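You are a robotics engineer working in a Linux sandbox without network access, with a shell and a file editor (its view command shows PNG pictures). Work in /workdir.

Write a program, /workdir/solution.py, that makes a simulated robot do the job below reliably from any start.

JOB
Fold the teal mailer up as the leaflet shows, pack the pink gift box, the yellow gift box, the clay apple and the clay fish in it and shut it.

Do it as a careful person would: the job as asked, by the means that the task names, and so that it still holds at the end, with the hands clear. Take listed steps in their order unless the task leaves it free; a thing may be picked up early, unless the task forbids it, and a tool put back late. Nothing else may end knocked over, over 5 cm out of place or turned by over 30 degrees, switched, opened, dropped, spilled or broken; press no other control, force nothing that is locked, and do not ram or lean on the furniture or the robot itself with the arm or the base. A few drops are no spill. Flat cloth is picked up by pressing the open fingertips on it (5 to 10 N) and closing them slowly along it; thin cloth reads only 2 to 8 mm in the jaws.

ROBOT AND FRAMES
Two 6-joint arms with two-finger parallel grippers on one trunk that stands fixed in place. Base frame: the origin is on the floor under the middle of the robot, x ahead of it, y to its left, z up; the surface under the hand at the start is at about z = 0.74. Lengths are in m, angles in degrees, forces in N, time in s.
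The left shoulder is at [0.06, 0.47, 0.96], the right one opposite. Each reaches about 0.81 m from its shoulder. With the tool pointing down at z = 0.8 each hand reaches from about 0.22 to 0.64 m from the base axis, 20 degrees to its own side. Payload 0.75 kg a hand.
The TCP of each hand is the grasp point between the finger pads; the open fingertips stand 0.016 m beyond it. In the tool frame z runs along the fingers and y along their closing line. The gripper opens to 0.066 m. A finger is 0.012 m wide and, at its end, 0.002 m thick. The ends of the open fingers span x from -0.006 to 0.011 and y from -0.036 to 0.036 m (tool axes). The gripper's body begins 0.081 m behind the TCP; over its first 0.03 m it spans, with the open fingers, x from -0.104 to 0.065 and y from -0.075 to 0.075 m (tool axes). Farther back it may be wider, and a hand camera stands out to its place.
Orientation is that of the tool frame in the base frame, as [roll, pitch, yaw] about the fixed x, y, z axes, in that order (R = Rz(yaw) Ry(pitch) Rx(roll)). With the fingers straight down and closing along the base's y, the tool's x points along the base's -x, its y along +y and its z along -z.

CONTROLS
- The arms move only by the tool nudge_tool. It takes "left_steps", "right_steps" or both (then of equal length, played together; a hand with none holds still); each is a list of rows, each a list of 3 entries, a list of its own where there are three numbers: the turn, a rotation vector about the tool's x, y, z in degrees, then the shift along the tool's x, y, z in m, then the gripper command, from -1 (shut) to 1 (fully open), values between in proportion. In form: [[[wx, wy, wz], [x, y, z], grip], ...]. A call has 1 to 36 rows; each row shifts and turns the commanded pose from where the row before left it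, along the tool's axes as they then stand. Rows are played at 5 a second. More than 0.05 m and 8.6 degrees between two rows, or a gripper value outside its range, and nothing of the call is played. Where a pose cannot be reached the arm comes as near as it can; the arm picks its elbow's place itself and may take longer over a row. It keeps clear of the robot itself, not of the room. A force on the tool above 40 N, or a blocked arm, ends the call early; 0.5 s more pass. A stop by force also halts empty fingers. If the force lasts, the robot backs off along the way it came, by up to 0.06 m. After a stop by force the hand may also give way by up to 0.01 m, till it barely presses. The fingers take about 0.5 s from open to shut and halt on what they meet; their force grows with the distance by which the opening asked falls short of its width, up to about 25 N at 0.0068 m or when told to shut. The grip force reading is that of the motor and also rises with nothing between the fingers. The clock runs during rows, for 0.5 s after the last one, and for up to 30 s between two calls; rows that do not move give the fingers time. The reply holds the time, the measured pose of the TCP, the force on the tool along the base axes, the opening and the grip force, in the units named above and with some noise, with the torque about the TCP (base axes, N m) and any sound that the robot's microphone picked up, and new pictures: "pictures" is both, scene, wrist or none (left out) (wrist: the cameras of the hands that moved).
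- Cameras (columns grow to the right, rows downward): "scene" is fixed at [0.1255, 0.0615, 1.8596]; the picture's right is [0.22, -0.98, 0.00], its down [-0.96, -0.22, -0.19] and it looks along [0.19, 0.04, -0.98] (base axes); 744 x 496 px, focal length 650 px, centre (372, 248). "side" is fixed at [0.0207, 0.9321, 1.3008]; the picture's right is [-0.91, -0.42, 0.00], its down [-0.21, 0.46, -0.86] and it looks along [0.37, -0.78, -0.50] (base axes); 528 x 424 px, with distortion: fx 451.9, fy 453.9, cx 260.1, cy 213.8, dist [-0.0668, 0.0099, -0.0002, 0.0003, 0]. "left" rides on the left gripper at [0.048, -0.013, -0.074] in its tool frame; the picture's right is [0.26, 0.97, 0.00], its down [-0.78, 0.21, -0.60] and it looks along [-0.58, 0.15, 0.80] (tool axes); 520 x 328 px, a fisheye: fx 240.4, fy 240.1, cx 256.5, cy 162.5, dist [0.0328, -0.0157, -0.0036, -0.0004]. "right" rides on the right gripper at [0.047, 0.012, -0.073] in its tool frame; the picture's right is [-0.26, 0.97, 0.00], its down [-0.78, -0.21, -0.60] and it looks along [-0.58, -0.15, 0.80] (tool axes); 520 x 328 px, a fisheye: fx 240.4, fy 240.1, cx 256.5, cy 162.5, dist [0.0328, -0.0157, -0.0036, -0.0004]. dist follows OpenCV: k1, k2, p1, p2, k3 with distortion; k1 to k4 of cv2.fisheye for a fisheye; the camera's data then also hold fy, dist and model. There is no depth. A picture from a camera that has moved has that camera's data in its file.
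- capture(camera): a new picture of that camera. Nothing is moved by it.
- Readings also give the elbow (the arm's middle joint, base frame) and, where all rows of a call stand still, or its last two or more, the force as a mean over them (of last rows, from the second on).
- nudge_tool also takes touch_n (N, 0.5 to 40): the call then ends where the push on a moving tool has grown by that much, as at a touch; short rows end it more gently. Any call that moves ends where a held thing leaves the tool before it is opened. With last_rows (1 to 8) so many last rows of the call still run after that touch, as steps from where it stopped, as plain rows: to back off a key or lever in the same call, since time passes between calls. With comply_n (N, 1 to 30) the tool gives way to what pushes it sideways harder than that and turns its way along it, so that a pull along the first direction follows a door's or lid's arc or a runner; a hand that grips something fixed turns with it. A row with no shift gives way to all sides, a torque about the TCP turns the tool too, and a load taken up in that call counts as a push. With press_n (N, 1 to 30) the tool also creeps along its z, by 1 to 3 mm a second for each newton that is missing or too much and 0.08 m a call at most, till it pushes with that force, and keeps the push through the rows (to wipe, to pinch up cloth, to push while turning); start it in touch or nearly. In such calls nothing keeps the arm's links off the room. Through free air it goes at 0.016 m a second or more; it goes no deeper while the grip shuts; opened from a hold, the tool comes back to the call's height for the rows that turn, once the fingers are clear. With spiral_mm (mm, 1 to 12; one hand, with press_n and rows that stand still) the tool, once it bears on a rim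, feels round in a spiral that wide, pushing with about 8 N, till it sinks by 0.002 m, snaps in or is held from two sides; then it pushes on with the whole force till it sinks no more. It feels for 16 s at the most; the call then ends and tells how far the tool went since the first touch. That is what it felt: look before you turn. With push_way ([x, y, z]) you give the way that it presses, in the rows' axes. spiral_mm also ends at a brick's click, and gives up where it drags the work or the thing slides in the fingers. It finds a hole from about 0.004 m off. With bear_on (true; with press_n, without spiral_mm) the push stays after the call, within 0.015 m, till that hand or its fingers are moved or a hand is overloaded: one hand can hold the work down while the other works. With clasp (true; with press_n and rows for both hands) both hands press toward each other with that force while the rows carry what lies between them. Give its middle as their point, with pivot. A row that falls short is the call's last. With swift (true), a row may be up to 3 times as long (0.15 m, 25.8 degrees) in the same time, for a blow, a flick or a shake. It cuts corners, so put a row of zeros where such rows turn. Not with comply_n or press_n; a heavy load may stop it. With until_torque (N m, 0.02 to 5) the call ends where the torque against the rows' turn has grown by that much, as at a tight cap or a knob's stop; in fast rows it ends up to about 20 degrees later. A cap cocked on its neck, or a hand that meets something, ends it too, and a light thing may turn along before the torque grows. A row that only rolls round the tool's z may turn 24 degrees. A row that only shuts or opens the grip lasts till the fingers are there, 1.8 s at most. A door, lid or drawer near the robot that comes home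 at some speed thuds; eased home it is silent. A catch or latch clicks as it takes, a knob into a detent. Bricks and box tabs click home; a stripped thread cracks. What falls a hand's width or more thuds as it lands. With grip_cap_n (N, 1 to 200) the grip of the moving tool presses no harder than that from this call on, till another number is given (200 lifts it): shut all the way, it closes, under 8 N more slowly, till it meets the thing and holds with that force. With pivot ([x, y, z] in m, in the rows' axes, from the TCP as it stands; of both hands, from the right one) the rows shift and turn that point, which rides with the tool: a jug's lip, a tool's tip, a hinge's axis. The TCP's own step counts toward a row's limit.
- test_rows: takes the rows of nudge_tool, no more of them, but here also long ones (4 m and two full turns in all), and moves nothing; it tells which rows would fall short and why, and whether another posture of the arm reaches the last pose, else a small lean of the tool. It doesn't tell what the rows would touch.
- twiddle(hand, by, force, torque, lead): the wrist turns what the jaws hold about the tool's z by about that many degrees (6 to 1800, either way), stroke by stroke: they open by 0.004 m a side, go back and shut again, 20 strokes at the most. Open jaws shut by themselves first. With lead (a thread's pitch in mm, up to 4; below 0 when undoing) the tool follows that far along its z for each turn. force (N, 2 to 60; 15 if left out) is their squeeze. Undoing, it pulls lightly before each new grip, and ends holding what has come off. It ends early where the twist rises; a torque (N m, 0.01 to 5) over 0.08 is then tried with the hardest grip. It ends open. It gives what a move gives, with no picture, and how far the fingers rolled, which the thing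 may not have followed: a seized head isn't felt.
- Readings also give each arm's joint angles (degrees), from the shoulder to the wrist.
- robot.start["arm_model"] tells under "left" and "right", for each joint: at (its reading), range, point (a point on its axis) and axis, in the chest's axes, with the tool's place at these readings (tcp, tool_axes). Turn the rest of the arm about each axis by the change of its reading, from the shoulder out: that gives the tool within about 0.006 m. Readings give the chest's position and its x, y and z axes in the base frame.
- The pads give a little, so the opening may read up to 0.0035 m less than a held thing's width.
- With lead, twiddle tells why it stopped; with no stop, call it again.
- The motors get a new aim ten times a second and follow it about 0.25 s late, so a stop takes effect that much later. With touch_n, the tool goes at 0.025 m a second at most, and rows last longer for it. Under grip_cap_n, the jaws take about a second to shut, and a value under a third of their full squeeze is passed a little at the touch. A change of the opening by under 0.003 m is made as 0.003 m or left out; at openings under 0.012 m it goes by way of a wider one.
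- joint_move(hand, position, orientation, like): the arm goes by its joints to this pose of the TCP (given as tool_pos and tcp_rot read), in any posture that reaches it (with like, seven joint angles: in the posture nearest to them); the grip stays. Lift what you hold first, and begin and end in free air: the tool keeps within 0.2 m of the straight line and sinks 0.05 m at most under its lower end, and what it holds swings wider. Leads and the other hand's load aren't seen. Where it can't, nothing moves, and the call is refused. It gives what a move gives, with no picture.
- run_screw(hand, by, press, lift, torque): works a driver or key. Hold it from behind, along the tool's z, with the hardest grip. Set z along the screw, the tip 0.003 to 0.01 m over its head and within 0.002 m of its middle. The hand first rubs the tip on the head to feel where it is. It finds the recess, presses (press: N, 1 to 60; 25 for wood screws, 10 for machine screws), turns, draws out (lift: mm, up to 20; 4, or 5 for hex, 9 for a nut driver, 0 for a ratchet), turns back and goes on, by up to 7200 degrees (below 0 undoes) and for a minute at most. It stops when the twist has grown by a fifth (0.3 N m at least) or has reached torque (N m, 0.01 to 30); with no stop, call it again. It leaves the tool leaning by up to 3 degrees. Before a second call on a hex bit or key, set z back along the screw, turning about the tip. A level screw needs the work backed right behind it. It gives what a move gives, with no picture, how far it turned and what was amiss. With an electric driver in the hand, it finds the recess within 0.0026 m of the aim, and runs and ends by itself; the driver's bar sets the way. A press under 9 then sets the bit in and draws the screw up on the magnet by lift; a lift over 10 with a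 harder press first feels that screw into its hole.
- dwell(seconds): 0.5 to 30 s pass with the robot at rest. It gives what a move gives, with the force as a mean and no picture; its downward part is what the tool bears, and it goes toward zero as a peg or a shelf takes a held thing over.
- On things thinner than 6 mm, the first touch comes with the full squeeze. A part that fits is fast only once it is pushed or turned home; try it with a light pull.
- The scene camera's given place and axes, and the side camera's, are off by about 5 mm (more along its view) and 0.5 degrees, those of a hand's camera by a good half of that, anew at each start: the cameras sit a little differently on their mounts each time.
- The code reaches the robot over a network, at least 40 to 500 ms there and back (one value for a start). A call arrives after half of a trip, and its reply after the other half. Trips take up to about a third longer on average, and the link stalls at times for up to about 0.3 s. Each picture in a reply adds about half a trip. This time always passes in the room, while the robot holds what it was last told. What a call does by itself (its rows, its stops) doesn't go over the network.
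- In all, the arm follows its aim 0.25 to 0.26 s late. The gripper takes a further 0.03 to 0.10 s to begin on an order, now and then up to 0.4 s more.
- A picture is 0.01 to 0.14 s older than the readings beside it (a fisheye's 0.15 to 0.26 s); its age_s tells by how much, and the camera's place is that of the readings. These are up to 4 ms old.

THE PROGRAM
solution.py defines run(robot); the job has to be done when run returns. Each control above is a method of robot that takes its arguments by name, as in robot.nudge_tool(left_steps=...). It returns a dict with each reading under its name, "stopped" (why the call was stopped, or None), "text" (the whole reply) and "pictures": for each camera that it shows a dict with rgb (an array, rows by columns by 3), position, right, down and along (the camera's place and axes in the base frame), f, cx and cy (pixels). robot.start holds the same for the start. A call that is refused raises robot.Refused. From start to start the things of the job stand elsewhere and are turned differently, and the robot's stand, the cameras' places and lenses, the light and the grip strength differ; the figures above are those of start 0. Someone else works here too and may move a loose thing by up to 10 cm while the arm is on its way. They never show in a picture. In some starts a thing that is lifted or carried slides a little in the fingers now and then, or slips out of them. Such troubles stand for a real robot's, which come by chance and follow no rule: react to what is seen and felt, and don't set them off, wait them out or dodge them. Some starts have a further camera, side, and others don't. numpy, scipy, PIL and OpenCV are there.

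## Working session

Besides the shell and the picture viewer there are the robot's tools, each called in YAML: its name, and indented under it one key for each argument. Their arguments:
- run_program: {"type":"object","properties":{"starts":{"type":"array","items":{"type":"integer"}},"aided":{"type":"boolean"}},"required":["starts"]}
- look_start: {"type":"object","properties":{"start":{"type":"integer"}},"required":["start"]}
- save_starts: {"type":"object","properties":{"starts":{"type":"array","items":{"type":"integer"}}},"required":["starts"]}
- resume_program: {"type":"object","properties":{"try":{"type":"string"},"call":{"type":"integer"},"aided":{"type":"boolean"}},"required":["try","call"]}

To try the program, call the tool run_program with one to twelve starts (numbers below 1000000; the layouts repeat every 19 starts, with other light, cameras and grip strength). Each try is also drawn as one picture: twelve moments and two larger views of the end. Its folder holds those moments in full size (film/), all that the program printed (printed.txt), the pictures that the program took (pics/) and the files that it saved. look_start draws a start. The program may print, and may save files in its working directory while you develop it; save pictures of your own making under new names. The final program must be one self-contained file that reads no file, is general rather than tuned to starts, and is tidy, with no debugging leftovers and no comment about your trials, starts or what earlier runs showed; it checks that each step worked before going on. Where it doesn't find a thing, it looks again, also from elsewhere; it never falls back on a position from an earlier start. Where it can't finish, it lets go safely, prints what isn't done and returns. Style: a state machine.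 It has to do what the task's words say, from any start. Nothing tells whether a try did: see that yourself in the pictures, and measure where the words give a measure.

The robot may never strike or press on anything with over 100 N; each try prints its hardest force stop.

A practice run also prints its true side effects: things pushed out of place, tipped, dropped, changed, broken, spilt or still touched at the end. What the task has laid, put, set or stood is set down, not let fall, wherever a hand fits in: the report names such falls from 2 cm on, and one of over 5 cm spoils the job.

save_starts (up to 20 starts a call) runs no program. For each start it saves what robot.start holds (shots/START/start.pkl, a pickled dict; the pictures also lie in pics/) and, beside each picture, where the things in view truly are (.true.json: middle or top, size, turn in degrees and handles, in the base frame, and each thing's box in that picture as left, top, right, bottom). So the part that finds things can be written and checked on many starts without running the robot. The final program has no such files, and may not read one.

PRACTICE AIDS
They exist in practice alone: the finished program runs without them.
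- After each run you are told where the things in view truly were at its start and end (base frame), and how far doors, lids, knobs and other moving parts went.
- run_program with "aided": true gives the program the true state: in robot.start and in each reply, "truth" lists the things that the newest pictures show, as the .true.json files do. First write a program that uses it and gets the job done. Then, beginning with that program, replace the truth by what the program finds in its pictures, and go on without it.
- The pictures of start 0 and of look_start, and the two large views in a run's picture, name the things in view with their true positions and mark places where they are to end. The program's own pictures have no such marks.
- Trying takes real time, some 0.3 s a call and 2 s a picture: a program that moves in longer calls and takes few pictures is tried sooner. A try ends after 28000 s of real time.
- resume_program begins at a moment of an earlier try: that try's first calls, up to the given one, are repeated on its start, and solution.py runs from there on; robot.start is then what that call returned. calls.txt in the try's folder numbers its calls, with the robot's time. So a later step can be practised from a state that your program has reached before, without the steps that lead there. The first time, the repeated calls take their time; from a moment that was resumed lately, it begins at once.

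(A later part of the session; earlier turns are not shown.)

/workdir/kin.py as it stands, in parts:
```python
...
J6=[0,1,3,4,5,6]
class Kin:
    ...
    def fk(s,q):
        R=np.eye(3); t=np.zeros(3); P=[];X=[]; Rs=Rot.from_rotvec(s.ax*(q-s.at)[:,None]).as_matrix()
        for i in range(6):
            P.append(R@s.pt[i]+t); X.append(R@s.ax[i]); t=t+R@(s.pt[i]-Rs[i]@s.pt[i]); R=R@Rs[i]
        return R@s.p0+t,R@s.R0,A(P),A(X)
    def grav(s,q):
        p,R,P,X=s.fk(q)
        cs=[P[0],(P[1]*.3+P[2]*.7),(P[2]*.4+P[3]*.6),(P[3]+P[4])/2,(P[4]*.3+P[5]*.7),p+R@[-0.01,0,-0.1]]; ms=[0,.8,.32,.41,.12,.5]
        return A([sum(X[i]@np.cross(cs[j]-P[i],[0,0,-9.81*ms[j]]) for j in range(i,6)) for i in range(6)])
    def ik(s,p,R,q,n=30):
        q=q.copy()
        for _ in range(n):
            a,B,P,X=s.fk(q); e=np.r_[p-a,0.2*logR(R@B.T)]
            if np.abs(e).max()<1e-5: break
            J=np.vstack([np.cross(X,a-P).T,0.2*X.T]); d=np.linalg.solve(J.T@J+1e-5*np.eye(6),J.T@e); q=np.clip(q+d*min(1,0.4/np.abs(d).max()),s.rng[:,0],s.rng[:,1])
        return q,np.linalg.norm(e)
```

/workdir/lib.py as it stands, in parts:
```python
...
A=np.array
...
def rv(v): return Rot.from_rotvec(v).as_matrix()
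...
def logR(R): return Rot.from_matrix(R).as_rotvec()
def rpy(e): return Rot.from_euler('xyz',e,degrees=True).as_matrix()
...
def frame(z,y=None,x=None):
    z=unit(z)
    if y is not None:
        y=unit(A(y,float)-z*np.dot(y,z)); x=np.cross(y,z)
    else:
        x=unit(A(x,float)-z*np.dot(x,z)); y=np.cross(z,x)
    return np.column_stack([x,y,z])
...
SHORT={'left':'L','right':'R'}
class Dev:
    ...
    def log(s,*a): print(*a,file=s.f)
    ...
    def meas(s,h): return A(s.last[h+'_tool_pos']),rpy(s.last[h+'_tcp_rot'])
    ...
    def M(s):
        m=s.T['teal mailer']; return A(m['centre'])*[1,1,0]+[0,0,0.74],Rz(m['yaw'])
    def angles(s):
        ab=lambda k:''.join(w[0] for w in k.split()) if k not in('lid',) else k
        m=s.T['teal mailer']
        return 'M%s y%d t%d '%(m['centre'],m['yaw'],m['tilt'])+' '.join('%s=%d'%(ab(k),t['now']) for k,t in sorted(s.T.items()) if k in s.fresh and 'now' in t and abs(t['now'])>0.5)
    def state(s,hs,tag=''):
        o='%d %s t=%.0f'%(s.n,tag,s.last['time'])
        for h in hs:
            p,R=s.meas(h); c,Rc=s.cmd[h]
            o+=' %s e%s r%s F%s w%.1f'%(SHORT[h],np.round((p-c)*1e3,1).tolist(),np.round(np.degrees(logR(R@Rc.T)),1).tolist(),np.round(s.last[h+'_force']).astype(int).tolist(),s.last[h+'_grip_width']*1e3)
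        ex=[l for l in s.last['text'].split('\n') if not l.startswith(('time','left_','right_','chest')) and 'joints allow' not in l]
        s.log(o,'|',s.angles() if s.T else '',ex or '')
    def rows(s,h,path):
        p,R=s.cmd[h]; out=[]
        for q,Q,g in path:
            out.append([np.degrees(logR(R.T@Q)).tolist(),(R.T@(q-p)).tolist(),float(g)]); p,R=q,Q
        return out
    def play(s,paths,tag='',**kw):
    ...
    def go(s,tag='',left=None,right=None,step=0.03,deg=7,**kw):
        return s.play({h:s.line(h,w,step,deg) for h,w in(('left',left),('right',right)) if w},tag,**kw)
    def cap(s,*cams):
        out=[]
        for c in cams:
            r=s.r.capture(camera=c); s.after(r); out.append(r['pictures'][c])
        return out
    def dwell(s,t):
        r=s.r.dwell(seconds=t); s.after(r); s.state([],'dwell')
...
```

```bash
cd /workdir
cat > an3.py <<'E'
from kin import *
import sys
np.set_printoptions(linewidth=200,suppress=True,precision=2)
for run in sys.argv[1:]:
  st,_=pickle.load(open(f'runs/{run}/data.pkl','rb')); H=pickle.load(open(f'runs/{run}/hist.pkl','rb'))
  for h in('right','left'):
    K=Kin(st,h); prev=None; rows=[]
    for n in sorted(H):
        l=H[n]['last']; q0=np.radians(l[h+'_joint angles'])[J6]
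        qm,_=K.ik(A(l[h+'_tool_pos']),rpy(l[h+'_tcp_rot']),q0); qc,_=K.ik(*H[n]['cmd'][h],q0)
        if prev is not None and np.abs(qc-prev).max()>0.05 and n+1 in H:
            l2=H[n+1]['last']; qm2,_=K.ik(A(l2[h+'_tool_pos']),rpy(l2[h+'_tcp_rot']),q0)
            a,B,P,X=K.fk(qm); J=np.vstack([np.cross(X,a-P).T,X.T]); tau=J.T@np.r_[l2[h+'_force'],l2[h+'_wrist_torque']]
            rows.append(np.r_[np.degrees(qc-prev),np.degrees(qm-qc),np.degrees(qm2-qc),tau,K.grav(qm)])
        prev=qc
    R=A(rows); print(run,h)
    for i in range(6):
        m=np.abs(R[:,i])>4; X=np.c_[np.sign(R[m,i]),np.ones(m.sum())]; y=R[m,12+i]; b=np.linalg.lstsq(X,y,rcond=None)[0]
        X2=np.c_[R[:,12+i],np.ones(len(R))]; b2=np.linalg.lstsq(X2,R[:,18+i],rcond=None)[0]
        print('  j',i,'play,bias',b,'res %.2f'%np.std(y-X@b),'creep %.2f'%np.std(R[:,6+i]-R[:,12+i]),'k Nm/rad %.1f'%(b2[0]*57.3),'b %.2f'%b2[1],'res %.2f'%np.std(R[:,18+i]-X2@b2))
    if h=='right': print(np.c_[R[:14,[0,1,2]],R[:14,[12,13,14]],R[:14,[18,19,20]]])
E
python3 an3.py 005_start5 005_start14
```

```text
005_start5 right
  j 0 play,bias [0.04 0.06] res 0.18 creep 0.03 k Nm/rad -22.5 b -0.07 res 0.55
  j 1 play,bias [-0.69  0.16] res 0.28 creep 0.09 k Nm/rad 23.4 b 0.44 res 0.59
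  j 2 play,bias [-0.4   0.06] res 0.31 creep 0.19 k Nm/rad 188.8 b 0.30 res 1.56
  j 3 play,bias [-0.17 -0.35] res 0.55 creep 0.17 k Nm/rad 3.9 b 0.02 res 0.18
  j 4 play,bias [0.   0.14] res 0.24 creep 0.13 k Nm/rad 108.9 b -0.14 res 1.38
  j 5 play,bias [0.02 0.28] res 0.49 creep 0.10 k Nm/rad -0.1 b 0.02 res 0.05
[[  2.55  14.72  17.72   0.05  -0.17  -0.86  -0.21  -1.6   -0.93]
 [-12.46  -8.44  11.42   0.15   0.98  -0.57  -1.2    0.71  -2.47]
 [ 11.27  17.3  -35.65  -0.13  -0.69   0.48   0.26   0.8    3.2 ]
 [  3.31  -8.83  12.82   0.03   1.21  -0.07  -0.55   1.29  -0.96]
 [-12.32  -6.74  12.71   0.04   1.18  -0.83  -0.26   1.07  -0.56]
 [ 19.05  -6.51  16.15   0.13   1.16  -0.56   0.16   1.14  -1.85]
 [-12.24  25.6  -45.68  -0.03  -0.58   0.59   1.13   0.77   3.01]
 [  5.06 -25.75  39.57  -0.03   1.13  -0.17  -0.17   0.31  -2.88]
 [  2.37  20.54 -35.66  -0.03  -0.23   0.1   -0.98   0.9    3.39]
 [  7.49 -16.33  34.15   0.08   1.07  -0.14  -0.19   0.81  -2.39]
 [ -1.22  -0.35   2.86   0.19   1.03  -0.35  -0.63   1.6   -1.24]
 [ -1.64  11.61 -27.73   0.26  -0.63   0.28  -0.85   0.99   3.15]
 [-21.8  -11.54  26.62   0.16   0.19  -0.43  -0.35   0.02  -1.02]
 [ -3.59   3.08  -6.62   0.26  -0.56   0.41   0.63   0.45   2.48]]
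005_start5 left
  j 0 play,bias [-0.68  0.35] res 1.89 creep 0.03 k Nm/rad 1.6 b 0.06 res 0.38
  j 1 play,bias [-0.31  1.13] res 2.22 creep 0.07 k Nm/rad 3.6 b 0.33 res 0.74
  j 2 play,bias [-0.12 -2.28] res 5.60 creep 0.17 k Nm/rad 0.6 b 0.02 res 1.94
  j 3 play,bias [-6.44  4.23] res 22.17 creep 0.36 k Nm/rad 0.0 b -0.00 res 0.16
  j 4 play,bias [ 0.61 -0.73] res 2.33 creep 0.17 k Nm/rad 4.0 b 0.07 res 1.00
  j 5 play,bias [-6.46  1.54] res 17.36 creep 0.19 k Nm/rad -0.1 b -0.01 res 0.05
005_start14 right
  j 0 play,bias [ 0.04 -0.04] res 0.17 creep 0.03 k Nm/rad 75.5 b -0.05 res 0.69
  j 1 play,bias [-0.6   0.31] res 0.37 creep 0.11 k Nm/rad 13.8 b 0.52 res 0.51
  j 2 play,bias [-0.27 -0.1 ] res 0.37 creep 0.22 k Nm/rad 252.5 b 1.08 res 1.50
  j 3 play,bias [-0.23  0.05] res 0.34 creep 0.17 k Nm/rad -1.3 b -0.01 res 0.15
  j 4 play,bias [-0.11  0.31] res 0.24 creep 0.16 k Nm/rad -24.0 b 0.31 res 1.68
  j 5 play,bias [-0.13 -0.01] res 0.36 creep 0.16 k Nm/rad -1.6 b 0.00 res 0.05
[[ -6.43  19.59  20.23   0.09  -0.03  -0.08  -0.49  -0.24   1.79]
 [-14.29  -8.88  12.65   0.09   1.14  -0.75  -0.86   0.84  -1.8 ]
 [ 13.49  17.79 -36.85   0.06  -0.31   0.18   0.05   1.24   3.6 ]
 [  2.61 -12.42  19.78  -0.06   1.34  -0.42  -1.02   0.19  -2.92]
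 [-13.33  -1.59   3.4   -0.07   1.08  -0.24  -0.75   0.38  -2.42]
 [ 18.07 -11.72  25.6   -0.03   0.85  -0.33  -0.29   0.79  -1.98]
 [ -9.14  26.54 -47.57  -0.19  -0.32   0.27   0.81   0.31   2.7 ]
 [  2.22 -25.46  39.4   -0.18   1.23  -0.67  -0.32   0.74  -2.47]
 [  5.26  22.32 -39.34  -0.02   0.08  -0.29  -0.77   1.25   3.54]
 [  5.87 -20.35  41.72  -0.07   1.2   -0.5    0.99   0.98  -2.22]
 [ -1.78  -0.39   2.93   0.04   0.93  -0.56  -0.03   1.29  -1.83]
 [ -0.09  14.47 -33.02  -0.2   -0.35   0.12  -1.32   0.78   3.21]
 [-23.96  -9.77  23.47   0.1   -0.29   0.32   1.06  -0.21   2.19]
 [ -1.75   4.5   -9.31   0.13  -0.45   0.46   1.09   0.09   2.33]]
005_start14 left
  j 0 play,bias [-0.34  0.1 ] res 1.05 creep 0.04 k Nm/rad 3.9 b -0.06 res 0.30
  j 1 play,bias [-0.2   0.53] res 1.38 creep 0.10 k Nm/rad 0.7 b 0.47 res 0.82
  j 2 play,bias [-0.19 -1.38] res 3.53 creep 0.17 k Nm/rad 4.0 b 0.25 res 1.94
  j 3 play,bias [-2.79  1.25] res 9.66 creep 0.40 k Nm/rad -0.0 b -0.00 res 0.15
  j 4 play,bias [ 0.78 -0.62] res 2.41 creep 0.18 k Nm/rad 2.7 b 0.11 res 0.91
  j 5 play,bias [-2.37  2.63] res 8.35 creep 0.14 k Nm/rad -0.1 b 0.01 res 0.05
```

```bash
cd /workdir; cat > solution.py <<'E'
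import sys; sys.path.insert(0,'/workdir')
from kin import *
def run(robot):
    d=Dev(robot); h='right'; K=Kin(robot.start,h)
    d.go('a',right=[([0.35,-0.05,0.85],frame([0.1,0.3,-1],y=[0,1,0]))])
    q0,_=K.ik(*d.cmd[h],np.radians(d.last[h+'_joint angles'])[J6]); out=[]
    for j in range(6):
        q=q0.copy()
        for dq in [2]+[-.4]*8+[.4]*8+[-2]:
            q[j]+=np.radians(dq); p,R,_,_=K.fk(q); d.play({h:[(p,R,1)]})
            qm,_=K.ik(*d.meas(h),q); out.append((j,dq,np.degrees(qm-q)))
    pickle.dump(out,open('data.pkl','wb'))
    d.go('a',right=[([0.35,-0.05,0.785],frame([0.1,0.3,-1],y=[0,1,0]),-1)])
    for k in range(16): d.go('dn',right=[(d.cmd[h][0]-[0,0,0.003],)]); d.log(d.last['right_tool_pos'])
    for k in range(12): d.go('up',right=[(d.cmd[h][0]+[0,0,0.003],)]); d.log(d.last['right_tool_pos'])
E
```

```text
(no output)
```

run_program:
  starts: [5]

```text
start 5: the program ran to its end; ended at 117 s after 138 calls; force stops 0; side effects: none; picture: runs/006_start5/film.png
truly, at the start (base frame, m): teal mailer middle [0.337, 0.062, 0.741], turned -95.0 degrees; pink gift box middle [0.441, -0.215, 0.749], turned 115.0 degrees; teal mailer inside top [0.341, 0.062, 0.743], turned -95.0 degrees; yellow gift box middle [0.326, -0.275, 0.749], turned -135.0 degrees; clay apple middle [0.236, 0.359, 0.749], turned 95.0 degrees; clay fish middle [0.346, 0.36, 0.75], turned -124.0 degrees; teal mailer right wall top middle [0.323, -0.093, 0.741], turned to 0.0 degrees (shut 90.0, open 0.0); teal mailer right inner wall middle [0.321, -0.125, 0.741], turned to 0.0 degrees (shut 90.0, open 0.0); teal mailer right outer wall middle [0.326, -0.06, 0.741], turned to -0.0 degrees (shut 90.0, open 0.0); teal mailer right back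 ear middle [0.414, -0.061, 0.741], turned to 0.0 degrees (shut 90.0, open 0.0); teal mailer right front ear middle [0.24, -0.046, 0.741], turned to -0.0 degrees (shut 90.0, open 0.0); teal mailer right lid wing middle [0.504, -0.056, 0.741], turned to 0.0 degrees (shut 90.0, open 0.0); teal mailer back wall middle [0.425, 0.055, 0.741], turned to -0.0 degrees (shut 90.0, open 0.0); teal mailer front wall middle [0.249, 0.07, 0.741], turned to 0.0 degrees (shut 90.0, open 0.0); teal mailer left inner wall middle [0.353, 0.25, 0.741], turned to 0.0 degrees (shut 90.0, open 0.0); teal mailer left wall top middle [0.35, 0.218, 0.741], turned to 0.0 degrees (shut 90.0, open 0.0)
truly, at the end (base frame, m): teal mailer middle [0.336, 0.062, 0.742], turned -95.0 degrees; pink gift box middle [0.441, -0.215, 0.749], turned 115.0 degrees; teal mailer inside top [0.34, 0.062, 0.743], turned -95.0 degrees; yellow gift box middle [0.326, -0.275, 0.749], turned -135.0 degrees; clay apple middle [0.236, 0.359, 0.749], turned 95.0 degrees; clay fish middle [0.346, 0.36, 0.75], turned -124.0 degrees; teal mailer right outer wall middle [0.325, -0.061, 0.742], turned to -0.0 degrees (shut 90.0, open 0.0); teal mailer right wall top middle [0.322, -0.093, 0.742], turned to 0.1 degrees (shut 90.0, open 0.0); teal mailer right back ear middle [0.413, -0.061, 0.742], turned to 0.0 degrees (shut 90.0, open 0.0); teal mailer right inner wall middle [0.319, -0.125, 0.742], turned to 0.0 degrees (shut 90.0, open 0.0); teal mailer right front ear middle [0.239, -0.046, 0.742], turned to 0.0 degrees (shut 90.0, open 0.0); teal mailer back wall middle [0.424, 0.054, 0.742], turned to -0.0 degrees (shut 90.0, open 0.0); teal mailer front wall middle [0.248, 0.07, 0.742], turned to 0.0 degrees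 (shut 90.0, open 0.0); teal mailer right lid wing middle [0.503, -0.057, 0.742], turned to 0.0 degrees (shut 90.0, open 0.0); teal mailer lid middle [0.511, 0.047, 0.742], turned to 0.0 degrees (shut 90.0, open 0.0); teal mailer left outer wall middle [0.347, 0.184, 0.742], turned to 0.0 degrees (shut 90.0, open 0.0)
truly, parts that move: teal mailer right wall top turns from 90 (shut) to 0 (open) degrees: 0 at the start, 0 to 0.1 on the way, 0.1 at the end; teal mailer right inner wall turns from 90 (shut) to 0 (open) degrees: 0 at the start, 0 to 0 on the way, 0 at the end; teal mailer right outer wall turns from 90 (shut) to 0 (open) degrees: -0 at the start, -0 to -0 on the way, -0 at the end; teal mailer right back ear turns from 90 (shut) to 0 (open) degrees: 0 at the start, 0 to 0 on the way, 0 at the end; teal mailer right front ear turns from 90 (shut) to 0 (open) degrees: -0 at the start, -0 to -0 on the way, 0 at the end; teal mailer right lid wing turns from 90 (shut) to 0 (open) degrees: 0 at the start, 0 to 0 on the way, 0 at the end; teal mailer back wall turns from 90 (shut) to 0 (open) degrees: -0 at the start, -0 to -0 on the way, -0 at the end; teal mailer front wall turns from 90 (shut) to 0 (open) degrees: 0 at the start, 0 to 0 on the way, 0 at the end
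```

```bash
cd /workdir; python3 - <<'E'
import pickle,glob,numpy as np
np.set_printoptions(linewidth=200,suppress=True,precision=2)
o=pickle.load(open(sorted(glob.glob('runs/*/data.pkl'))[-1],'rb'))
for j in range(6): print(j,np.array([x[2][j] for x in o if x[0]==j]))
print('shoulder err while others move',np.array([x[2][1] for x in o if x[0]>1][::4]))
E
./lg | tail -57 | paste - - | sed 's/w0.0 |//; s/t=[0-9]*//' | cut -c1-150
```

```text
0 [-0.08  0.09 -0.01 -0.01 -0.07  0.06  0.22 -0.05  0.05 -0.26 -0.05 -0.15 -0.08 -0.11 -0.03 -0.17 -0.02  0.05]
1 [-0.57 -0.07  0.32  0.65  1.04  1.03  1.17  1.27  1.05  0.67  0.25 -0.12 -0.49 -0.56 -0.73 -0.54 -0.61  1.3 ]
2 [-1.01 -0.59 -0.14  0.22  0.57  0.13  0.31  0.39  0.61  0.17 -0.29 -0.15 -0.36 -0.39 -0.09 -0.2  -0.21  0.29]
3 [-0.21  0.29 -0.24  0.2   0.48  0.57  0.41  0.39  0.29 -0.14 -0.55 -0.27 -0.61 -0.07 -0.5  -0.14 -0.54  0.14]
4 [ 0.27  0.61  0.62  0.65  0.39  0.09  0.61  0.21  0.64  0.28  0.21 -0.06 -0.22 -0.29 -0.21 -0.34 -0.53  0.32]
5 [ 0.17  0.46  0.37 -0.23  0.3   0.31  0.45  0.29  0.33 -0.08  0.   -0.12 -0.08 -0.15  0.01 -0.01 -0.35  0.61]
shoulder err while others move [1.14 1.04 0.93 0.8  0.8  0.67 0.63 0.58 0.49 0.49 0.42 0.38 0.35 0.32 0.31 0.33 0.26 0.22]
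110 a  R e[0.8, 1.3, 7.8] r[0.5, -0.3, 0.2] F[1, 2, 3]   	111 dn t=94 R e[0.4, 0.7, 6.6] r[0.3, -0.2, 0.1] F[0, -1, 3] w0.0 |  
[0.3504, -0.0493, 0.7886]	112 dn  R e[0.3, 0.0, 5.4] r[0.1, 0.0, 0.1] F[-2, -2, 2]   
[0.3503, -0.05, 0.7844]	113 dn  R e[0.3, 0.3, 5.0] r[0.1, 0.0, 0.0] F[-2, -2, 3]   
[0.3503, -0.0497, 0.781]	114 dn  R e[0.1, 0.2, 4.8] r[0.1, 0.0, 0.0] F[-2, -3, 4]   
[0.3501, -0.0498, 0.7778]	115 dn  R e[0.2, 0.2, 4.5] r[0.1, 0.1, 0.0] F[-3, -4, 3]   
[0.3502, -0.0498, 0.7745]	116 dn  R e[0.0, 0.2, 3.1] r[-0.0, 0.1, -0.0] F[-1, -3, 2]   
[0.35, -0.0498, 0.7701]	117 dn  R e[1.3, 1.2, 5.9] r[0.3, -0.3, -0.2] F[-1, -1, 3]   
[0.3513, -0.0488, 0.7699]	118 dn  R e[1.4, 1.0, 5.8] r[0.3, -0.3, -0.2] F[-1, -2, 4]   
[0.3514, -0.049, 0.7668]	119 dn  R e[1.1, 0.6, 4.4] r[0.1, -0.3, -0.1] F[-2, -3, 2]   
[0.3511, -0.0494, 0.7624]	120 dn  R e[1.7, 1.1, 6.9] r[0.3, -0.4, -0.1] F[-2, -4, 7]   
[0.3517, -0.0489, 0.7619]	121 dn  R e[2.1, 2.0, 9.7] r[0.6, -0.6, 0.1] F[-4, -4, 10]   
[0.3521, -0.048, 0.7617]	122 dn  R e[2.5, 2.6, 12.8] r[0.7, -0.7, 0.1] F[-7, -10, 16]   
[0.3525, -0.0474, 0.7618]	123 dn  R e[3.5, 4.0, 15.4] r[1.1, -0.9, 0.0] F[-8, -11, 19]   
[0.3535, -0.046, 0.7614]	124 dn  R e[4.2, 5.2, 18.7] r[1.4, -1.1, -0.0] F[-8, -12, 23]   
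[0.3542, -0.0448, 0.7617]	125 dn  R e[5.0, 6.5, 21.5] r[1.7, -1.3, -0.1] F[-8, -12, 25]   
[0.355, -0.0435, 0.7615]	126 dn  R e[6.0, 7.8, 24.4] r[2.0, -1.5, -0.1] F[-10, -14, 29]   
[0.356, -0.0422, 0.7614]	127 up  R e[6.1, 7.9, 21.4] r[2.0, -1.5, -0.1] F[-9, -13, 23]   
[0.3561, -0.0421, 0.7614]	128 up  R e[6.2, 8.0, 18.4] r[2.0, -1.5, -0.1] F[-4, -7, 22]   
[0.3562, -0.042, 0.7614]	129 up  R e[6.1, 7.9, 15.4] r[2.0, -1.5, -0.2] F[-3, -4, 15]   
[0.3561, -0.0421, 0.7614]	130 up  R e[6.0, 7.7, 12.5] r[1.9, -1.3, -0.5] F[-2, -1, 9]   
[0.356, -0.0423, 0.7615]	131 up  R e[5.7, 7.3, 9.7] r[1.7, -1.2, -0.5] F[2, 2, 7]   
[0.3557, -0.0427, 0.7617]	132 up  R e[5.1, 6.2, 6.7] r[1.3, -0.9, -0.5] F[1, 2, 5]   
[0.3551, -0.0438, 0.7617]	133 up  R e[4.6, 5.5, 3.7] r[1.1, -0.8, -0.4] F[4, 7, 1]   
[0.3546, -0.0445, 0.7617]	134 up  R e[3.4, 4.2, 0.9] r[0.7, -0.5, -0.2] F[6, 6, 1]   
[0.3534, -0.0458, 0.7619]	135 up  R e[2.1, 2.5, -2.0] r[0.4, -0.3, -0.3] F[5, 8, -3]   
[0.3521, -0.0475, 0.762]	136 up  R e[1.3, 1.4, -4.9] r[-0.0, 0.0, -0.2] F[6, 7, -3]   
[0.3513, -0.0486, 0.7621]	137 up  R e[0.0, -0.5, -7.9] r[-0.4, 0.2, -0.1] F[6, 8, -6]   
[0.35, -0.0505, 0.7621]	138 up  R e[-0.4, -0.8, -8.6] r[-0.5, 0.3, -0.1] F[6, 8, -6]   
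[0.3496, -0.0508, 0.7644]	
```

```bash
cd /workdir
cat > dev2.py <<'E'
from kin import *
CAL={5:{'right':[.7,.42,-.12,-1.87,-.49,4.99],'left':[-2.34,-.83,.86,6.52,.29,5.32]},14:{'right':[.07,.43,-.49,-1.85,2.13,-1.78],'left':[.76,-.36,.29,-.91,-1.2,-.97]}}
PLAY=np.radians([.07,.8,.33,.35,.35,.22]); BIAS=np.radians([0,.3,.05,0,.12,.1])
TIP=A([0.0025,0,0.016])
ST=pickle.load(open('/workdir/shots/14/start.pkl','rb'))
class D2(Dev):
    """paths are TRUE fingertip-centre poses"""
    def __init__(s,robot,start,resume=None):
        super().__init__(robot,resume); st=pickle.load(open('/workdir/shots/%d/start.pkl'%start,'rb'))
        s.K={h:Kin(st,h) for h in SHORT}; s.off={h:np.radians(CAL[start][h]) for h in SHORT}
        if 'q' not in s.v: s.v['q']={h:s.qtrue(h) for h in SHORT}
    def qtrue(s,h): return s.K[h].ik(*s.meas(h),np.radians(s.last[h+'_joint angles'])[J6])[0]+s.off[h]
    def tipq(s,h,q): p,R,_,_=s.K[h].fk(q); return p+R@TIP,R
    def tip(s,h): return s.tipq(h,s.qtrue(h))
    def aim(s,h): return s.tipq(h,s.v['q'][h])
    def W(s,*a): o,M=s.F; return o+M@A(a,float)/1e3
    def L(s,p): o,M=s.F; return np.round(M.T@(p-o)*1e3,1).tolist()
    def mv(s,tag='',step=0.03,deg=7,**kw):
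        paths={}; Q=dict(s.v['q'])
        for h in SHORT:
            way=kw.pop(h,None)
            if not way: continue
            p,R=s.aim(h); g=s.g[h]; q=Q[h]; sg=np.zeros(6); out=[]; K=s.K[h]
            for w in way:
                p2=p if w[0] is None else w[0]; R2=R if len(w)<2 or w[1] is None else w[1]; g=g if len(w)<3 else w[2]
                d=logR(R.T@R2); n=max(1,int(np.ceil(max(np.linalg.norm(p2-p)/step,np.degrees(np.linalg.norm(d))/deg))))
                for k in range(1,n+1):
                    a,B=p+(p2-p)*k/n,R@rv(d*k/n); q2,e=K.ik(a-B@TIP,B,q)
                    if e>1e-3: s.log('IKFAIL',h,tag,e,np.degrees(q2).round())
                    sg=np.clip(sg+(q2-q)/np.radians(.15),-1,1); q=q2
                    out.append(K.fk(q-s.off[h]-BIAS+PLAY*sg)[:2]+(g,))
                p,R=p2,R2
            paths[h]=out; Q[h]=q
        n=max(map(len,paths.values()))
        for h in paths: paths[h]+=[paths[h][-1]]*(n+1-len(paths[h]))+[s.K[h].fk(Q[h]-s.off[h]-BIAS)[:2]+(paths[h][-1][2],)]
        s.v['q']=Q
        r=s.play(paths,tag,**kw)
        if r['stopped']: s.v['q']={h:s.qtrue(h) for h in SHORT}
        return r
    def state(s,hs,tag=''):
        o='%d %s'%(s.n,tag)
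        for h in hs:
            p=s.tip(h)[0]; o+=' %s%s e%s F%s w%.0f q4=%d'%(SHORT[h],np.round(s.L(p)).astype(int).tolist(),np.round(A(s.L(p))-s.L(s.aim(h)[0]),1).tolist(),np.round(s.F[1].T@s.last[h+'_force']).astype(int).tolist(),s.last[h+'_grip_width']*1e3,s.last[h+'_joint angles'][5])
        ex=[l for l in s.last['text'].split('\n') if not l.startswith(('time','left_','right_','chest','stops so')) and 'joints allow' not in l]
        s.log(o.replace(', ',','),'|',s.angles().replace(', ',','),ex or '')
    def ori(s,tilt,az,yaz=None):
        """fingers lean `tilt` deg from straight down, pointing toward azimuth az (mailer frame); closing line toward yaz"""
        t,a=np.radians([tilt,az]); z=A([np.sin(t)*np.cos(a),np.sin(t)*np.sin(a),-np.cos(t)]); b=np.radians(az if yaz is None else yaz)
        ax=A([np.sin(a),-np.cos(a),0]); y=rv(ax*t)@[np.cos(b),np.sin(b),0]
        return s.F[1]@frame(z,y=y)
E
cat > solution.py <<'E'
import sys; sys.path.insert(0,'/workdir')
from dev2 import *
def run(robot):
    d=D2(robot,14); d.F=d.M(); W=d.W
    RL=d.ori(25,0,180); RR=d.ori(30,180,180)
    d.mv('a',left=[(W(-20,0,40),RL,-1)],right=[(W(228,0,40),RR,-1)]); d.cap('scene','right','left')
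    d.mv('dn',left=[(W(-20,0,-3),)],right=[(W(228,0,0),)],step=0.005)
    for u in (222,218,214):
        d.mv('in',right=[(W(u,0,0),)],step=0.003)
    for u,z in ((213,3),(213,6),(212,10),(209,20),(200,35),(180,50),(150,60),(110,60)):
        d.mv('up',right=[(W(u,0,z),)],step=0.004); d.cap('right')
    d.mv('off',right=[(W(200,0,100),)],step=0.01); d.cap('scene')
    d.dwell(5); d.dwell(20); d.cap('scene')
E
```

```text
(no output)
```

run_program:
  starts: [14]
  aided: true

```text
start 14: the program ran to its end; ended at 64 s after 29 calls; force stops 0; side effects: mailer is still touched; picture: runs/007_start14/film.png
truly, at the start (base frame, m): teal mailer middle [0.339, 0.064, 0.741], turned -83.0 degrees; pink gift box middle [0.525, -0.199, 0.749], turned 72.0 degrees; teal mailer inside top [0.343, 0.064, 0.743], turned -83.0 degrees; yellow gift box middle [0.371, -0.387, 0.749], turned -4.0 degrees; clay apple middle [0.308, 0.327, 0.749], turned -77.0 degrees; clay fish middle [0.536, 0.374, 0.75], turned 1.0 degrees; teal mailer left back ear middle [0.413, 0.189, 0.741], turned to 0.0 degrees (shut 90.0, open 0.0); teal mailer left inner wall middle [0.318, 0.251, 0.741], turned to 0.0 degrees (shut 90.0, open 0.0); teal mailer left wall top middle [0.321, 0.219, 0.741], turned to 0.0 degrees (shut 90.0, open 0.0); teal mailer left outer wall middle [0.325, 0.186, 0.741], turned to -0.0 degrees (shut 90.0, open 0.0); teal mailer left lid wing middle [0.503, 0.187, 0.741], turned to 0.0 degrees (shut 90.0, open 0.0); teal mailer right front ear middle [0.266, -0.062, 0.741], turned to -0.0 degrees (shut 90.0, open 0.0); teal mailer right outer wall middle [0.353, -0.059, 0.741], turned to -0.0 degrees (shut 90.0, open 0.0); teal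 mailer right wall top middle [0.357, -0.091, 0.741], turned to 0.0 degrees (shut 90.0, open 0.0); teal mailer back wall middle [0.427, 0.074, 0.741], turned to -0.0 degrees (shut 90.0, open 0.0); teal mailer right inner wall middle [0.36, -0.123, 0.741], turned to 0.0 degrees (shut 90.0, open 0.0)
truly, at the end (base frame, m): teal mailer middle [0.342, 0.066, 0.741], turned -83.0 degrees; pink gift box middle [0.525, -0.199, 0.749], turned 72.0 degrees; teal mailer inside top [0.346, 0.066, 0.743], turned -83.0 degrees; yellow gift box middle [0.371, -0.387, 0.749], turned -4.0 degrees; clay apple middle [0.308, 0.327, 0.749], turned -77.0 degrees; clay fish middle [0.536, 0.374, 0.75], turned 1.0 degrees; teal mailer back wall middle [0.43, 0.076, 0.741], turned to -0.0 degrees (shut 90.0, open 0.0); teal mailer front wall middle [0.254, 0.055, 0.742], turned to 0.0 degrees (shut 90.0, open 0.0); teal mailer left outer wall middle [0.328, 0.188, 0.742], turned to 0.0 degrees (shut 90.0, open 0.0); teal mailer right inner wall middle [0.364, -0.121, 0.742], turned to -0.0 degrees (shut 90.0, open 0.0); teal mailer right wall top middle [0.36, -0.089, 0.742], turned to -0.0 degrees (shut 90.0, open 0.0); teal mailer left back ear middle [0.415, 0.191, 0.742], turned to 0.0 degrees (shut 90.0, open 0.0); teal mailer left front ear middle [0.242, 0.171, 0.742], turned to 0.0 degrees (shut 90.0, open 0.0); teal mailer left wall top middle [0.324, 0.22, 0.742], turned to -0.0 degrees (shut 90.0, open 0.0); teal mailer right outer wall middle [0.356, -0.057, 0.742], turned to 0.0 degrees (shut 90.0, open 0.0); teal mailer right back ear middle [0.442, -0.04, 0.742], turned to 0.0 degrees (shut 90.0, open 0.0)
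truly, parts that move: teal mailer left back ear turns from 90 (shut) to 0 (open) degrees: 0 at the start, 0 to 0 on the way, 0 at the end; teal mailer left inner wall turns from 90 (shut) to 0 (open) degrees: 0 at the start, 0 to 0 on the way, 0 at the end; teal mailer left wall top turns from 90 (shut) to 0 (open) degrees: 0 at the start, 0 to 0 on the way, -0 at the end; teal mailer left outer wall turns from 90 (shut) to 0 (open) degrees: -0 at the start, -0 to -0 on the way, 0 at the end; teal mailer left lid wing turns from 90 (shut) to 0 (open) degrees: 0 at the start, 0 to 0 on the way, 0 at the end; teal mailer right front ear turns from 90 (shut) to 0 (open) degrees: -0 at the start, -0 to -0 on the way, 0 at the end; teal mailer right outer wall turns from 90 (shut) to 0 (open) degrees: -0 at the start, -0 to 0.1 on the way, 0 at the end; teal mailer right wall top turns from 90 (shut) to 0 (open) degrees: 0 at the start, 0 to 0 on the way, -0 at the end
```

```bash
cd /workdir; ./lg; ./pv right 3 0.9
```

```text
/workdir/runs/007_start14
1 a L[-18,2,42] e[1.6,2.5,2.3] F[2,0,-2] w0 q4=27 R[226,1,40] e[-2.5,0.9,0.1] F[-1,1,-2] w0 q4=34 | M[0.339,0.064,0.741] y-83 t0  
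5 dn L[-17,4,4] e[2.8,3.9,6.8] F[-2,-1,6] w0 q4=22 R[226,0,0] e[-2.3,-0.0,0.4] F[1,1,-1] w0 q4=31 | M[0.341,0.061,0.741] y-83 t0  
6 in R[221,-1,1] e[-1.2,-1.2,1.2] F[1,-2,0] w0 q4=31 | M[0.341,0.063,0.742] y-84 t0  
7 in R[220,1,2] e[1.8,1.4,1.9] F[3,-4,0] w0 q4=30 | M[0.342,0.064,0.741] y-84 t0  
8 in R[218,3,2] e[3.6,2.8,2.0] F[5,-3,4] w0 q4=30 | M[0.342,0.065,0.742] y-83 t0  
9 up R[217,2,2] e[4.1,2.4,-0.6] F[3,-1,-1] w0 q4=30 | M[0.342,0.065,0.741] y-83 t0  
11 up R[212,0,7] e[-1.1,-0.2,0.8] F[0,1,-1] w0 q4=31 | M[0.342,0.066,0.741] y-83 t0  
13 up R[210,0,11] e[-1.9,0.2,0.7] F[-1,3,-2] w0 q4=31 | M[0.342,0.066,0.741] y-83 t0  
15 up R[206,-1,21] e[-3.0,-0.8,1.0] F[0,2,-2] w0 q4=32 | M[0.342,0.066,0.741] y-83 t0  
17 up R[198,0,37] e[-1.6,-0.5,2.3] F[2,-1,-1] w0 q4=33 | M[0.342,0.066,0.741] y-83 t0  
19 up R[179,-1,50] e[-1.0,-1.3,0.5] F[1,0,-1] w0 q4=34 | M[0.342,0.066,0.741] y-83 t0  
21 up R[148,-1,62] e[-1.5,-1.4,1.5] F[1,-2,-1] w0 q4=35 | M[0.342,0.066,0.741] y-83 t0  
23 up R[110,-1,60] e[0.3,-0.8,0.4] F[2,-4,0] w0 q4=35 | M[0.342,0.066,0.741] y-83 t0  
25 off R[198,1,101] e[-2.0,1.1,0.8] F[-3,6,-3] w0 q4=40 | M[0.342,0.066,0.741] y-83 t0  
27 dwell | M[0.342,0.066,0.741] y-83 t0  
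28 dwell | M[0.342,0.066,0.741] y-83 t0  
```

```bash
cd /workdir; python3 - <<'E'
from kin import *
np.set_printoptions(linewidth=200,suppress=True,precision=2)
H=pickle.load(open('runs/006_start5/hist.pkl','rb')); st=pickle.load(open('shots/5/start.pkl','rb')); h='right'; K=Kin(st,h); R=[]
for n in sorted(H):
    l=H[n]['last']; q0=np.radians(l[h+'_joint angles'])[J6]
    qm,_=K.ik(A(l[h+'_tool_pos']),rpy(l[h+'_tcp_rot']),q0); qc,_=K.ik(*H[n]['cmd'][h],q0)
    a,B,P,X=K.fk(qm); J=np.vstack([np.cross(X,a-P).T,X.T]); tau=J.T@np.r_[l[h+'_force'],l[h+'_wrist_torque']]
    R.append(np.r_[n,np.degrees(qm-qc),tau])
R=A(R); print(R[116:138:2])
for j in range(6):
    m=slice(1+18*j,19+18*j); b=np.polyfit(R[m,1+j],R[m,7+j],1); b2=np.polyfit(R[110:,1+j],R[110:,7+j],1); print(j,b*[57.3,1],b2*[57.3,1])
E
```

```text
[[117.     0.01  -0.65  -0.1   -0.32   0.31   0.46   0.03  -1.25  -0.24   0.03   0.26  -0.  ]
 [119.     0.02  -0.5   -0.07  -0.51   0.29   0.53   0.05  -0.17   1.13  -0.11   0.84  -0.05]
 [121.    -0.02  -1.14   0.02  -0.3    0.29   0.18   0.26  -3.93  -0.37   0.02   0.78  -0.06]
 [123.    -0.02  -1.74  -0.05  -0.26   0.39   0.21   0.48  -6.65   0.35   0.06   1.79  -0.09]
 [125.     0.02  -2.39  -0.1   -0.3    0.35   0.41   0.07  -9.75  -0.99   0.12   1.54  -0.05]
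 [127.    -0.    -2.24  -0.28  -0.11   0.03   0.17  -0.03  -8.83  -0.44   0.11   1.44  -0.  ]
 [129.     0.01  -1.44  -0.37   0.08  -0.68   0.04  -0.09  -6.9   -2.48   0.19  -0.2    0.01]
 [131.     0.03  -0.66  -0.6    0.02  -0.85   0.44  -0.52  -4.25  -3.26   0.19  -1.21   0.1 ]
 [133.    -0.     0.06  -0.73   0.01  -0.7    0.3    0.02  -2.47  -3.77   0.28  -1.82   0.07]
 [135.     0.01   0.54  -0.47   0.01  -0.58   0.2    0.13  -0.85  -3.4    0.25  -1.93   0.07]
 [137.     0.01   1.1   -0.33  -0.14  -0.33   0.21  -0.22   1.02  -2.44   0.11  -1.78   0.04]]
0 [ 4.39 -0.04] [-292.33   -0.04]
1 [79.73  0.11] [178.15  -1.11]
2 [182.35  -0.42] [332.13   0.39]
3 [13.01 -0.03] [19.69  0.11]
4 [74.53 -0.48] [112.97   0.03]
5 [3.3  0.01] [ 1.53 -0.02]
```

```bash
cd /workdir; python3 - <<'E'
s=open('dev2.py').read()
s=s.replace("TIP=A([0.0025","STIFF=A([300,220,300,20,110,10.])\nTIP=A([0.0025")
s=s.replace("g=g if len(w)<3 else w[2]\n                d=","g=g if len(w)<3 or w[2] is None else w[2]; F0=F; F=F if len(w)<4 else s.F[1]@A(w[3],float)\n                d=")
s=s.replace("out=[]; K=s.K[h]","out=[]; K=s.K[h]; F=s.v.get('F'+h,np.zeros(3))")
s=s.replace("out.append(K.fk(q-s.off[h]-BIAS+PLAY*sg)[:2]+(g,))","_,_,P,X=K.fk(q); df=np.cross(X,a-P)@(F0+(F-F0)*k/n)/STIFF; out.append(K.fk(q-s.off[h]-BIAS+PLAY*sg+df)[:2]+(g,))")
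s=s.replace("paths[h]=out; Q[h]=q","paths[h]=out; Q[h]=q; DF[h]=df; s.v['F'+h]=F").replace("paths={}; Q=","paths={}; DF={}; Q=").replace("fk(Q[h]-s.off[h]-BIAS)","fk(Q[h]-s.off[h]-BIAS+DF[h])")
open('dev2.py','w').write(s)
E
cat > solution.py <<'E'
import sys; sys.path.insert(0,'/workdir')
from dev2 import *
def run(robot):
    d=D2(robot,14); d.F=d.M(); W=d.W
    RL=d.ori(25,0,180); RR=d.ori(30,180,180)
    d.mv('a',left=[(W(-20,0,40),RL,-1)],right=[(W(228,0,60),RR,1)])
    d.mv('dn',left=[(W(-20,0,3),),(None,None,None,[0,0,-10])],step=0.005)
    for tilt,F in((15,4),(30,4),(45,4),(55,4)):
        RR=d.ori(tilt,180,180); f=lambda u,z:W(u,0,z)+RR@[0,0.034,0]
        d.F=d.M(); d.log('tilt',tilt)
        d.mv('a',right=[(f(228,30),RR,1,[0,0,0])])
        d.mv('dn',right=[(f(226,0),),(None,None,None,[0,0,-3])],step=0.005)
        d.mv('in',right=[(f(216,0),),(None,None,None,[-F,0,-1])],step=0.003); d.cap('right')
        for u,z in ((216,2),(216,5),(215,10),(214,15)):
            d.mv('up',right=[(f(u,z),None,None,[-F,0,0])],step=0.002)
        d.cap('right')
        d.mv('off',right=[(f(235,15),None,None,[0,0,0])],step=0.01)
E
```

```text
(no output)
```

run_program:
  starts: [14]
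  aided: true

```text
start 14: the program ran to its end; ended at 71 s after 42 calls; force stops 0; side effects: mailer is still touched; picture: runs/008_start14/film.png
truly, at the start (base frame, m): teal mailer middle [0.339, 0.064, 0.741], turned -83.0 degrees; pink gift box middle [0.525, -0.199, 0.749], turned 72.0 degrees; teal mailer inside top [0.343, 0.064, 0.743], turned -83.0 degrees; yellow gift box middle [0.371, -0.387, 0.749], turned -4.0 degrees; clay apple middle [0.308, 0.327, 0.749], turned -77.0 degrees; clay fish middle [0.536, 0.374, 0.75], turned 1.0 degrees; teal mailer left back ear middle [0.413, 0.189, 0.741], turned to 0.0 degrees (shut 90.0, open 0.0); teal mailer left inner wall middle [0.318, 0.251, 0.741], turned to 0.0 degrees (shut 90.0, open 0.0); teal mailer left wall top middle [0.321, 0.219, 0.741], turned to 0.0 degrees (shut 90.0, open 0.0); teal mailer left outer wall middle [0.325, 0.186, 0.741], turned to -0.0 degrees (shut 90.0, open 0.0); teal mailer left lid wing middle [0.503, 0.187, 0.741], turned to 0.0 degrees (shut 90.0, open 0.0); teal mailer right front ear middle [0.266, -0.062, 0.741], turned to -0.0 degrees (shut 90.0, open 0.0); teal mailer right outer wall middle [0.353, -0.059, 0.741], turned to -0.0 degrees (shut 90.0, open 0.0); teal mailer right wall top middle [0.357, -0.091, 0.741], turned to 0.0 degrees (shut 90.0, open 0.0); teal mailer back wall middle [0.427, 0.074, 0.741], turned to -0.0 degrees (shut 90.0, open 0.0); teal mailer right inner wall middle [0.36, -0.123, 0.741], turned to 0.0 degrees (shut 90.0, open 0.0)
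truly, at the end (base frame, m): teal mailer middle [0.342, 0.068, 0.741], turned -82.0 degrees; pink gift box middle [0.525, -0.199, 0.749], turned 72.0 degrees; teal mailer inside top [0.346, 0.069, 0.743], turned -82.0 degrees; yellow gift box middle [0.371, -0.387, 0.749], turned -4.0 degrees; clay apple middle [0.308, 0.327, 0.749], turned -77.0 degrees; clay fish middle [0.536, 0.374, 0.75], turned 1.0 degrees; teal mailer right inner wall middle [0.368, -0.118, 0.744], turned to 1.2 degrees (shut 90.0, open 0.0); teal mailer right wall top middle [0.364, -0.086, 0.742], turned to 1.1 degrees (shut 90.0, open 0.0); teal mailer back wall middle [0.429, 0.081, 0.742], turned to 0.0 degrees (shut 90.0, open 0.0); teal mailer front wall middle [0.254, 0.056, 0.742], turned to 0.0 degrees (shut 90.0, open 0.0); teal mailer left outer wall middle [0.324, 0.19, 0.742], turned to 0.0 degrees (shut 90.0, open 0.0); teal mailer right outer wall middle [0.359, -0.053, 0.742], turned to 0.6 degrees (shut 90.0, open 0.0); teal mailer left back ear middle [0.412, 0.196, 0.742], turned to 0.0 degrees (shut 90.0, open 0.0); teal mailer left front ear middle [0.239, 0.171, 0.742], turned to 0.0 degrees (shut 90.0, open 0.0); teal mailer left wall top middle [0.32, 0.223, 0.742], turned to -0.0 degrees (shut 90.0, open 0.0); teal mailer right back ear middle [0.444, -0.034, 0.742], turned to 0.0 degrees (shut 90.0, open 0.0)
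truly, parts that move: teal mailer left back ear turns from 90 (shut) to 0 (open) degrees: 0 at the start, 0 to 0 on the way, 0 at the end; teal mailer left inner wall turns from 90 (shut) to 0 (open) degrees: 0 at the start, 0 to 0 on the way, 0 at the end; teal mailer left wall top turns from 90 (shut) to 0 (open) degrees: 0 at the start, 0 to 0 on the way, -0 at the end; teal mailer left outer wall turns from 90 (shut) to 0 (open) degrees: -0 at the start, -0 to -0 on the way, 0 at the end; teal mailer left lid wing turns from 90 (shut) to 0 (open) degrees: 0 at the start, 0 to 0 on the way, 0 at the end; teal mailer right front ear turns from 90 (shut) to 0 (open) degrees: -0 at the start, -0 to -0 on the way, 0 at the end; teal mailer right outer wall turns from 90 (shut) to 0 (open) degrees: -0 at the start, -0 to 7.2 on the way, 0.6 at the end; teal mailer right wall top turns from 90 (shut) to 0 (open) degrees: 0 at the start, 0 to 5.1 on the way, 1.1 at the end
```

```bash
cd /workdir; ./lg; ./pv right 4 0.9
```

```text
/workdir/runs/008_start14
1 a L[-18,2,42] e[1.6,2.5,2.3] F[2,0,-2] w0 q4=27 R[226,0,59] e[-1.7,-0.2,-0.6] F[-1,0,-2] w66 q4=36 | M[0.339,0.064,0.741] y-83 t0  
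2 dn L[-20,3,4] e[-0.1,2.7,0.8] F[1,-1,10] w0 q4=22 | M[0.34,0.063,0.741] y-84 t0  
tilt 15
3 a R[195,-1,40] e[-0.6,-0.6,0.7] F[3,-2,-1] w66 q4=38 | M[0.34,0.063,0.741] y-84 t0  
4 dn R[192,-1,8] e[-0.9,-0.7,-0.3] F[1,0,0] w66 q4=34 | M[0.34,0.063,0.741] y-84 t0  
5 in R[185,0,9] e[1.8,0.8,0.4] F[5,-2,0] w66 q4=34 | M[0.34,0.064,0.741] y-83 t0  
7 up R[184,1,11] e[1.0,2.0,0.1] F[4,2,-1] w66 q4=34 | M[0.34,0.065,0.741] y-83 t0 row=0 
8 up R[184,1,14] e[0.9,1.4,-0.2] F[6,-2,-2] w66 q4=35 | M[0.34,0.065,0.741] y-83 t0 row=1 
9 up R[183,2,18] e[0.7,2.4,-0.9] F[1,2,-2] w66 q4=35 | M[0.34,0.065,0.741] y-83 t0 riw=1 row=2 rwt=1 
10 up R[181,3,25] e[0.1,3.9,1.1] F[0,5,-1] w66 q4=36 | M[0.341,0.066,0.741] y-83 t0 riw=3 row=4 rwt=3 
12 off R[198,0,25] e[-3.9,0.6,0.9] F[-2,1,-2] w66 q4=34 | M[0.341,0.067,0.741] y-83 t0 riw=1 rwt=0 
tilt 30
13 a R[195,1,49] e[-3.9,0.9,2.0] F[-2,5,-2] w66 q4=33 | M[0.341,0.067,0.741] y-83 t0 riw=1 rwt=0 
14 dn R[195,1,17] e[-1.6,0.1,0.3] F[-1,1,1] w65 q4=30 | M[0.341,0.066,0.741] y-83 t0 riw=1 rwt=0 
15 in R[188,5,18] e[1.8,4.2,1.2] F[3,3,0] w66 q4=30 | M[0.341,0.067,0.741] y-82 t0 riw=1 row=0 rwt=0 
17 up R[187,5,20] e[0.5,4.9,1.4] F[1,4,-2] w66 q4=30 | M[0.341,0.067,0.741] y-82 t0 riw=1 row=2 rwt=1 
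18 up R[186,4,24] e[-0.5,4.0,1.5] F[2,0,-2] w66 q4=31 | M[0.341,0.067,0.741] y-82 t0 riw=1 row=3 rwt=2 
19 up R[184,3,30] e[-1.5,2.6,2.6] F[2,-2,-1] w66 q4=31 | M[0.341,0.067,0.741] y-82 t0 riw=3 row=5 rwt=3 
20 up R[182,3,34] e[-2.5,2.2,2.1] F[0,3,-3] w66 q4=32 | M[0.341,0.067,0.741] y-82 t0 riw=4 row=7 rwt=5 
22 off R[202,2,34] e[-3.6,1.5,1.6] F[-3,5,-2] w66 q4=32 | M[0.341,0.067,0.741] y-82 t0 riw=0 rwt=0 
tilt 45
23 a R[201,0,57] e[-2.6,-0.3,2.6] F[0,-1,-1] w66 q4=41 | M[0.341,0.067,0.741] y-82 t0 riw=0 rwt=0 
24 dn R[201,2,24] e[-0.9,1.1,0.0] F[-1,3,2] w65 q4=40 | M[0.341,0.067,0.741] y-82 t0 riw=0 rwt=0 
25 in R[194,4,25] e[2.3,3.4,0.9] F[3,0,-1] w66 q4=39 | M[0.341,0.067,0.741] y-82 t0 riw=0 rwt=0 
27 up R[194,4,28] e[2.1,3.8,2.0] F[5,0,1] w66 q4=39 | M[0.341,0.068,0.741] y-82 t0 riw=0 row=1 rwt=0 
28 up R[194,4,30] e[2.1,3.8,0.7] F[4,1,-3] w66 q4=39 | M[0.341,0.068,0.741] y-82 t0 riw=0 row=2 rwt=0 
29 up R[193,5,36] e[2.3,4.7,2.2] F[5,0,0] w66 q4=39 | M[0.342,0.068,0.741] y-82 t0 riw=2 row=3 rwt=2 
30 up R[184,0,42] e[-5.8,-0.5,3.0] F[-1,-1,-2] w66 q4=40 | M[0.342,0.068,0.741] y-82 t0 riw=1 rwt=0 
32 off R[209,1,40] e[-2.3,0.4,1.3] F[1,0,-1] w66 q4=41 | M[0.342,0.068,0.741] y-82 t0 riw=1 rwt=0 
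tilt 55
33 a R[206,0,59] e[-2.7,0.5,1.4] F[0,1,-1] w66 q4=50 | M[0.342,0.068,0.741] y-82 t0 riw=1 rwt=0 
34 dn R[206,-1,28] e[-0.8,-0.6,-0.1] F[0,-1,2] w65 q4=49 | M[0.342,0.068,0.741] y-82 t0 riw=1 rwt=0 
35 in R[199,4,28] e[2.7,3.9,0.6] F[4,-4,1] w66 q4=49 | M[0.342,0.068,0.741] y-82 t0 riw=0 
37 up R[199,4,30] e[2.7,4.4,0.3] F[4,-1,-4] w66 q4=49 | M[0.342,0.068,0.741] y-82 t0 riw=0 row=0 
38 up R[199,5,33] e[2.4,5.0,0.4] F[4,1,-3] w66 q4=49 | M[0.342,0.068,0.741] y-82 t0 riw=0 row=1 rwt=1 
39 up R[198,5,40] e[2.6,5.4,1.6] F[3,2,-2] w66 q4=49 | M[0.342,0.068,0.741] y-82 t0 riw=1 row=2 rwt=2 
40 up R[190,1,47] e[-4.9,1.0,3.7] F[-1,1,-1] w66 q4=49 | M[0.342,0.068,0.741] y-82 t0 riw=1 row=0 rwt=1 
42 off R[213,0,45] e[-2.4,0.5,1.7] F[1,0,-1] w66 q4=50 | M[0.342,0.068,0.741] y-82 t0 riw=1 row=0 rwt=1 
```

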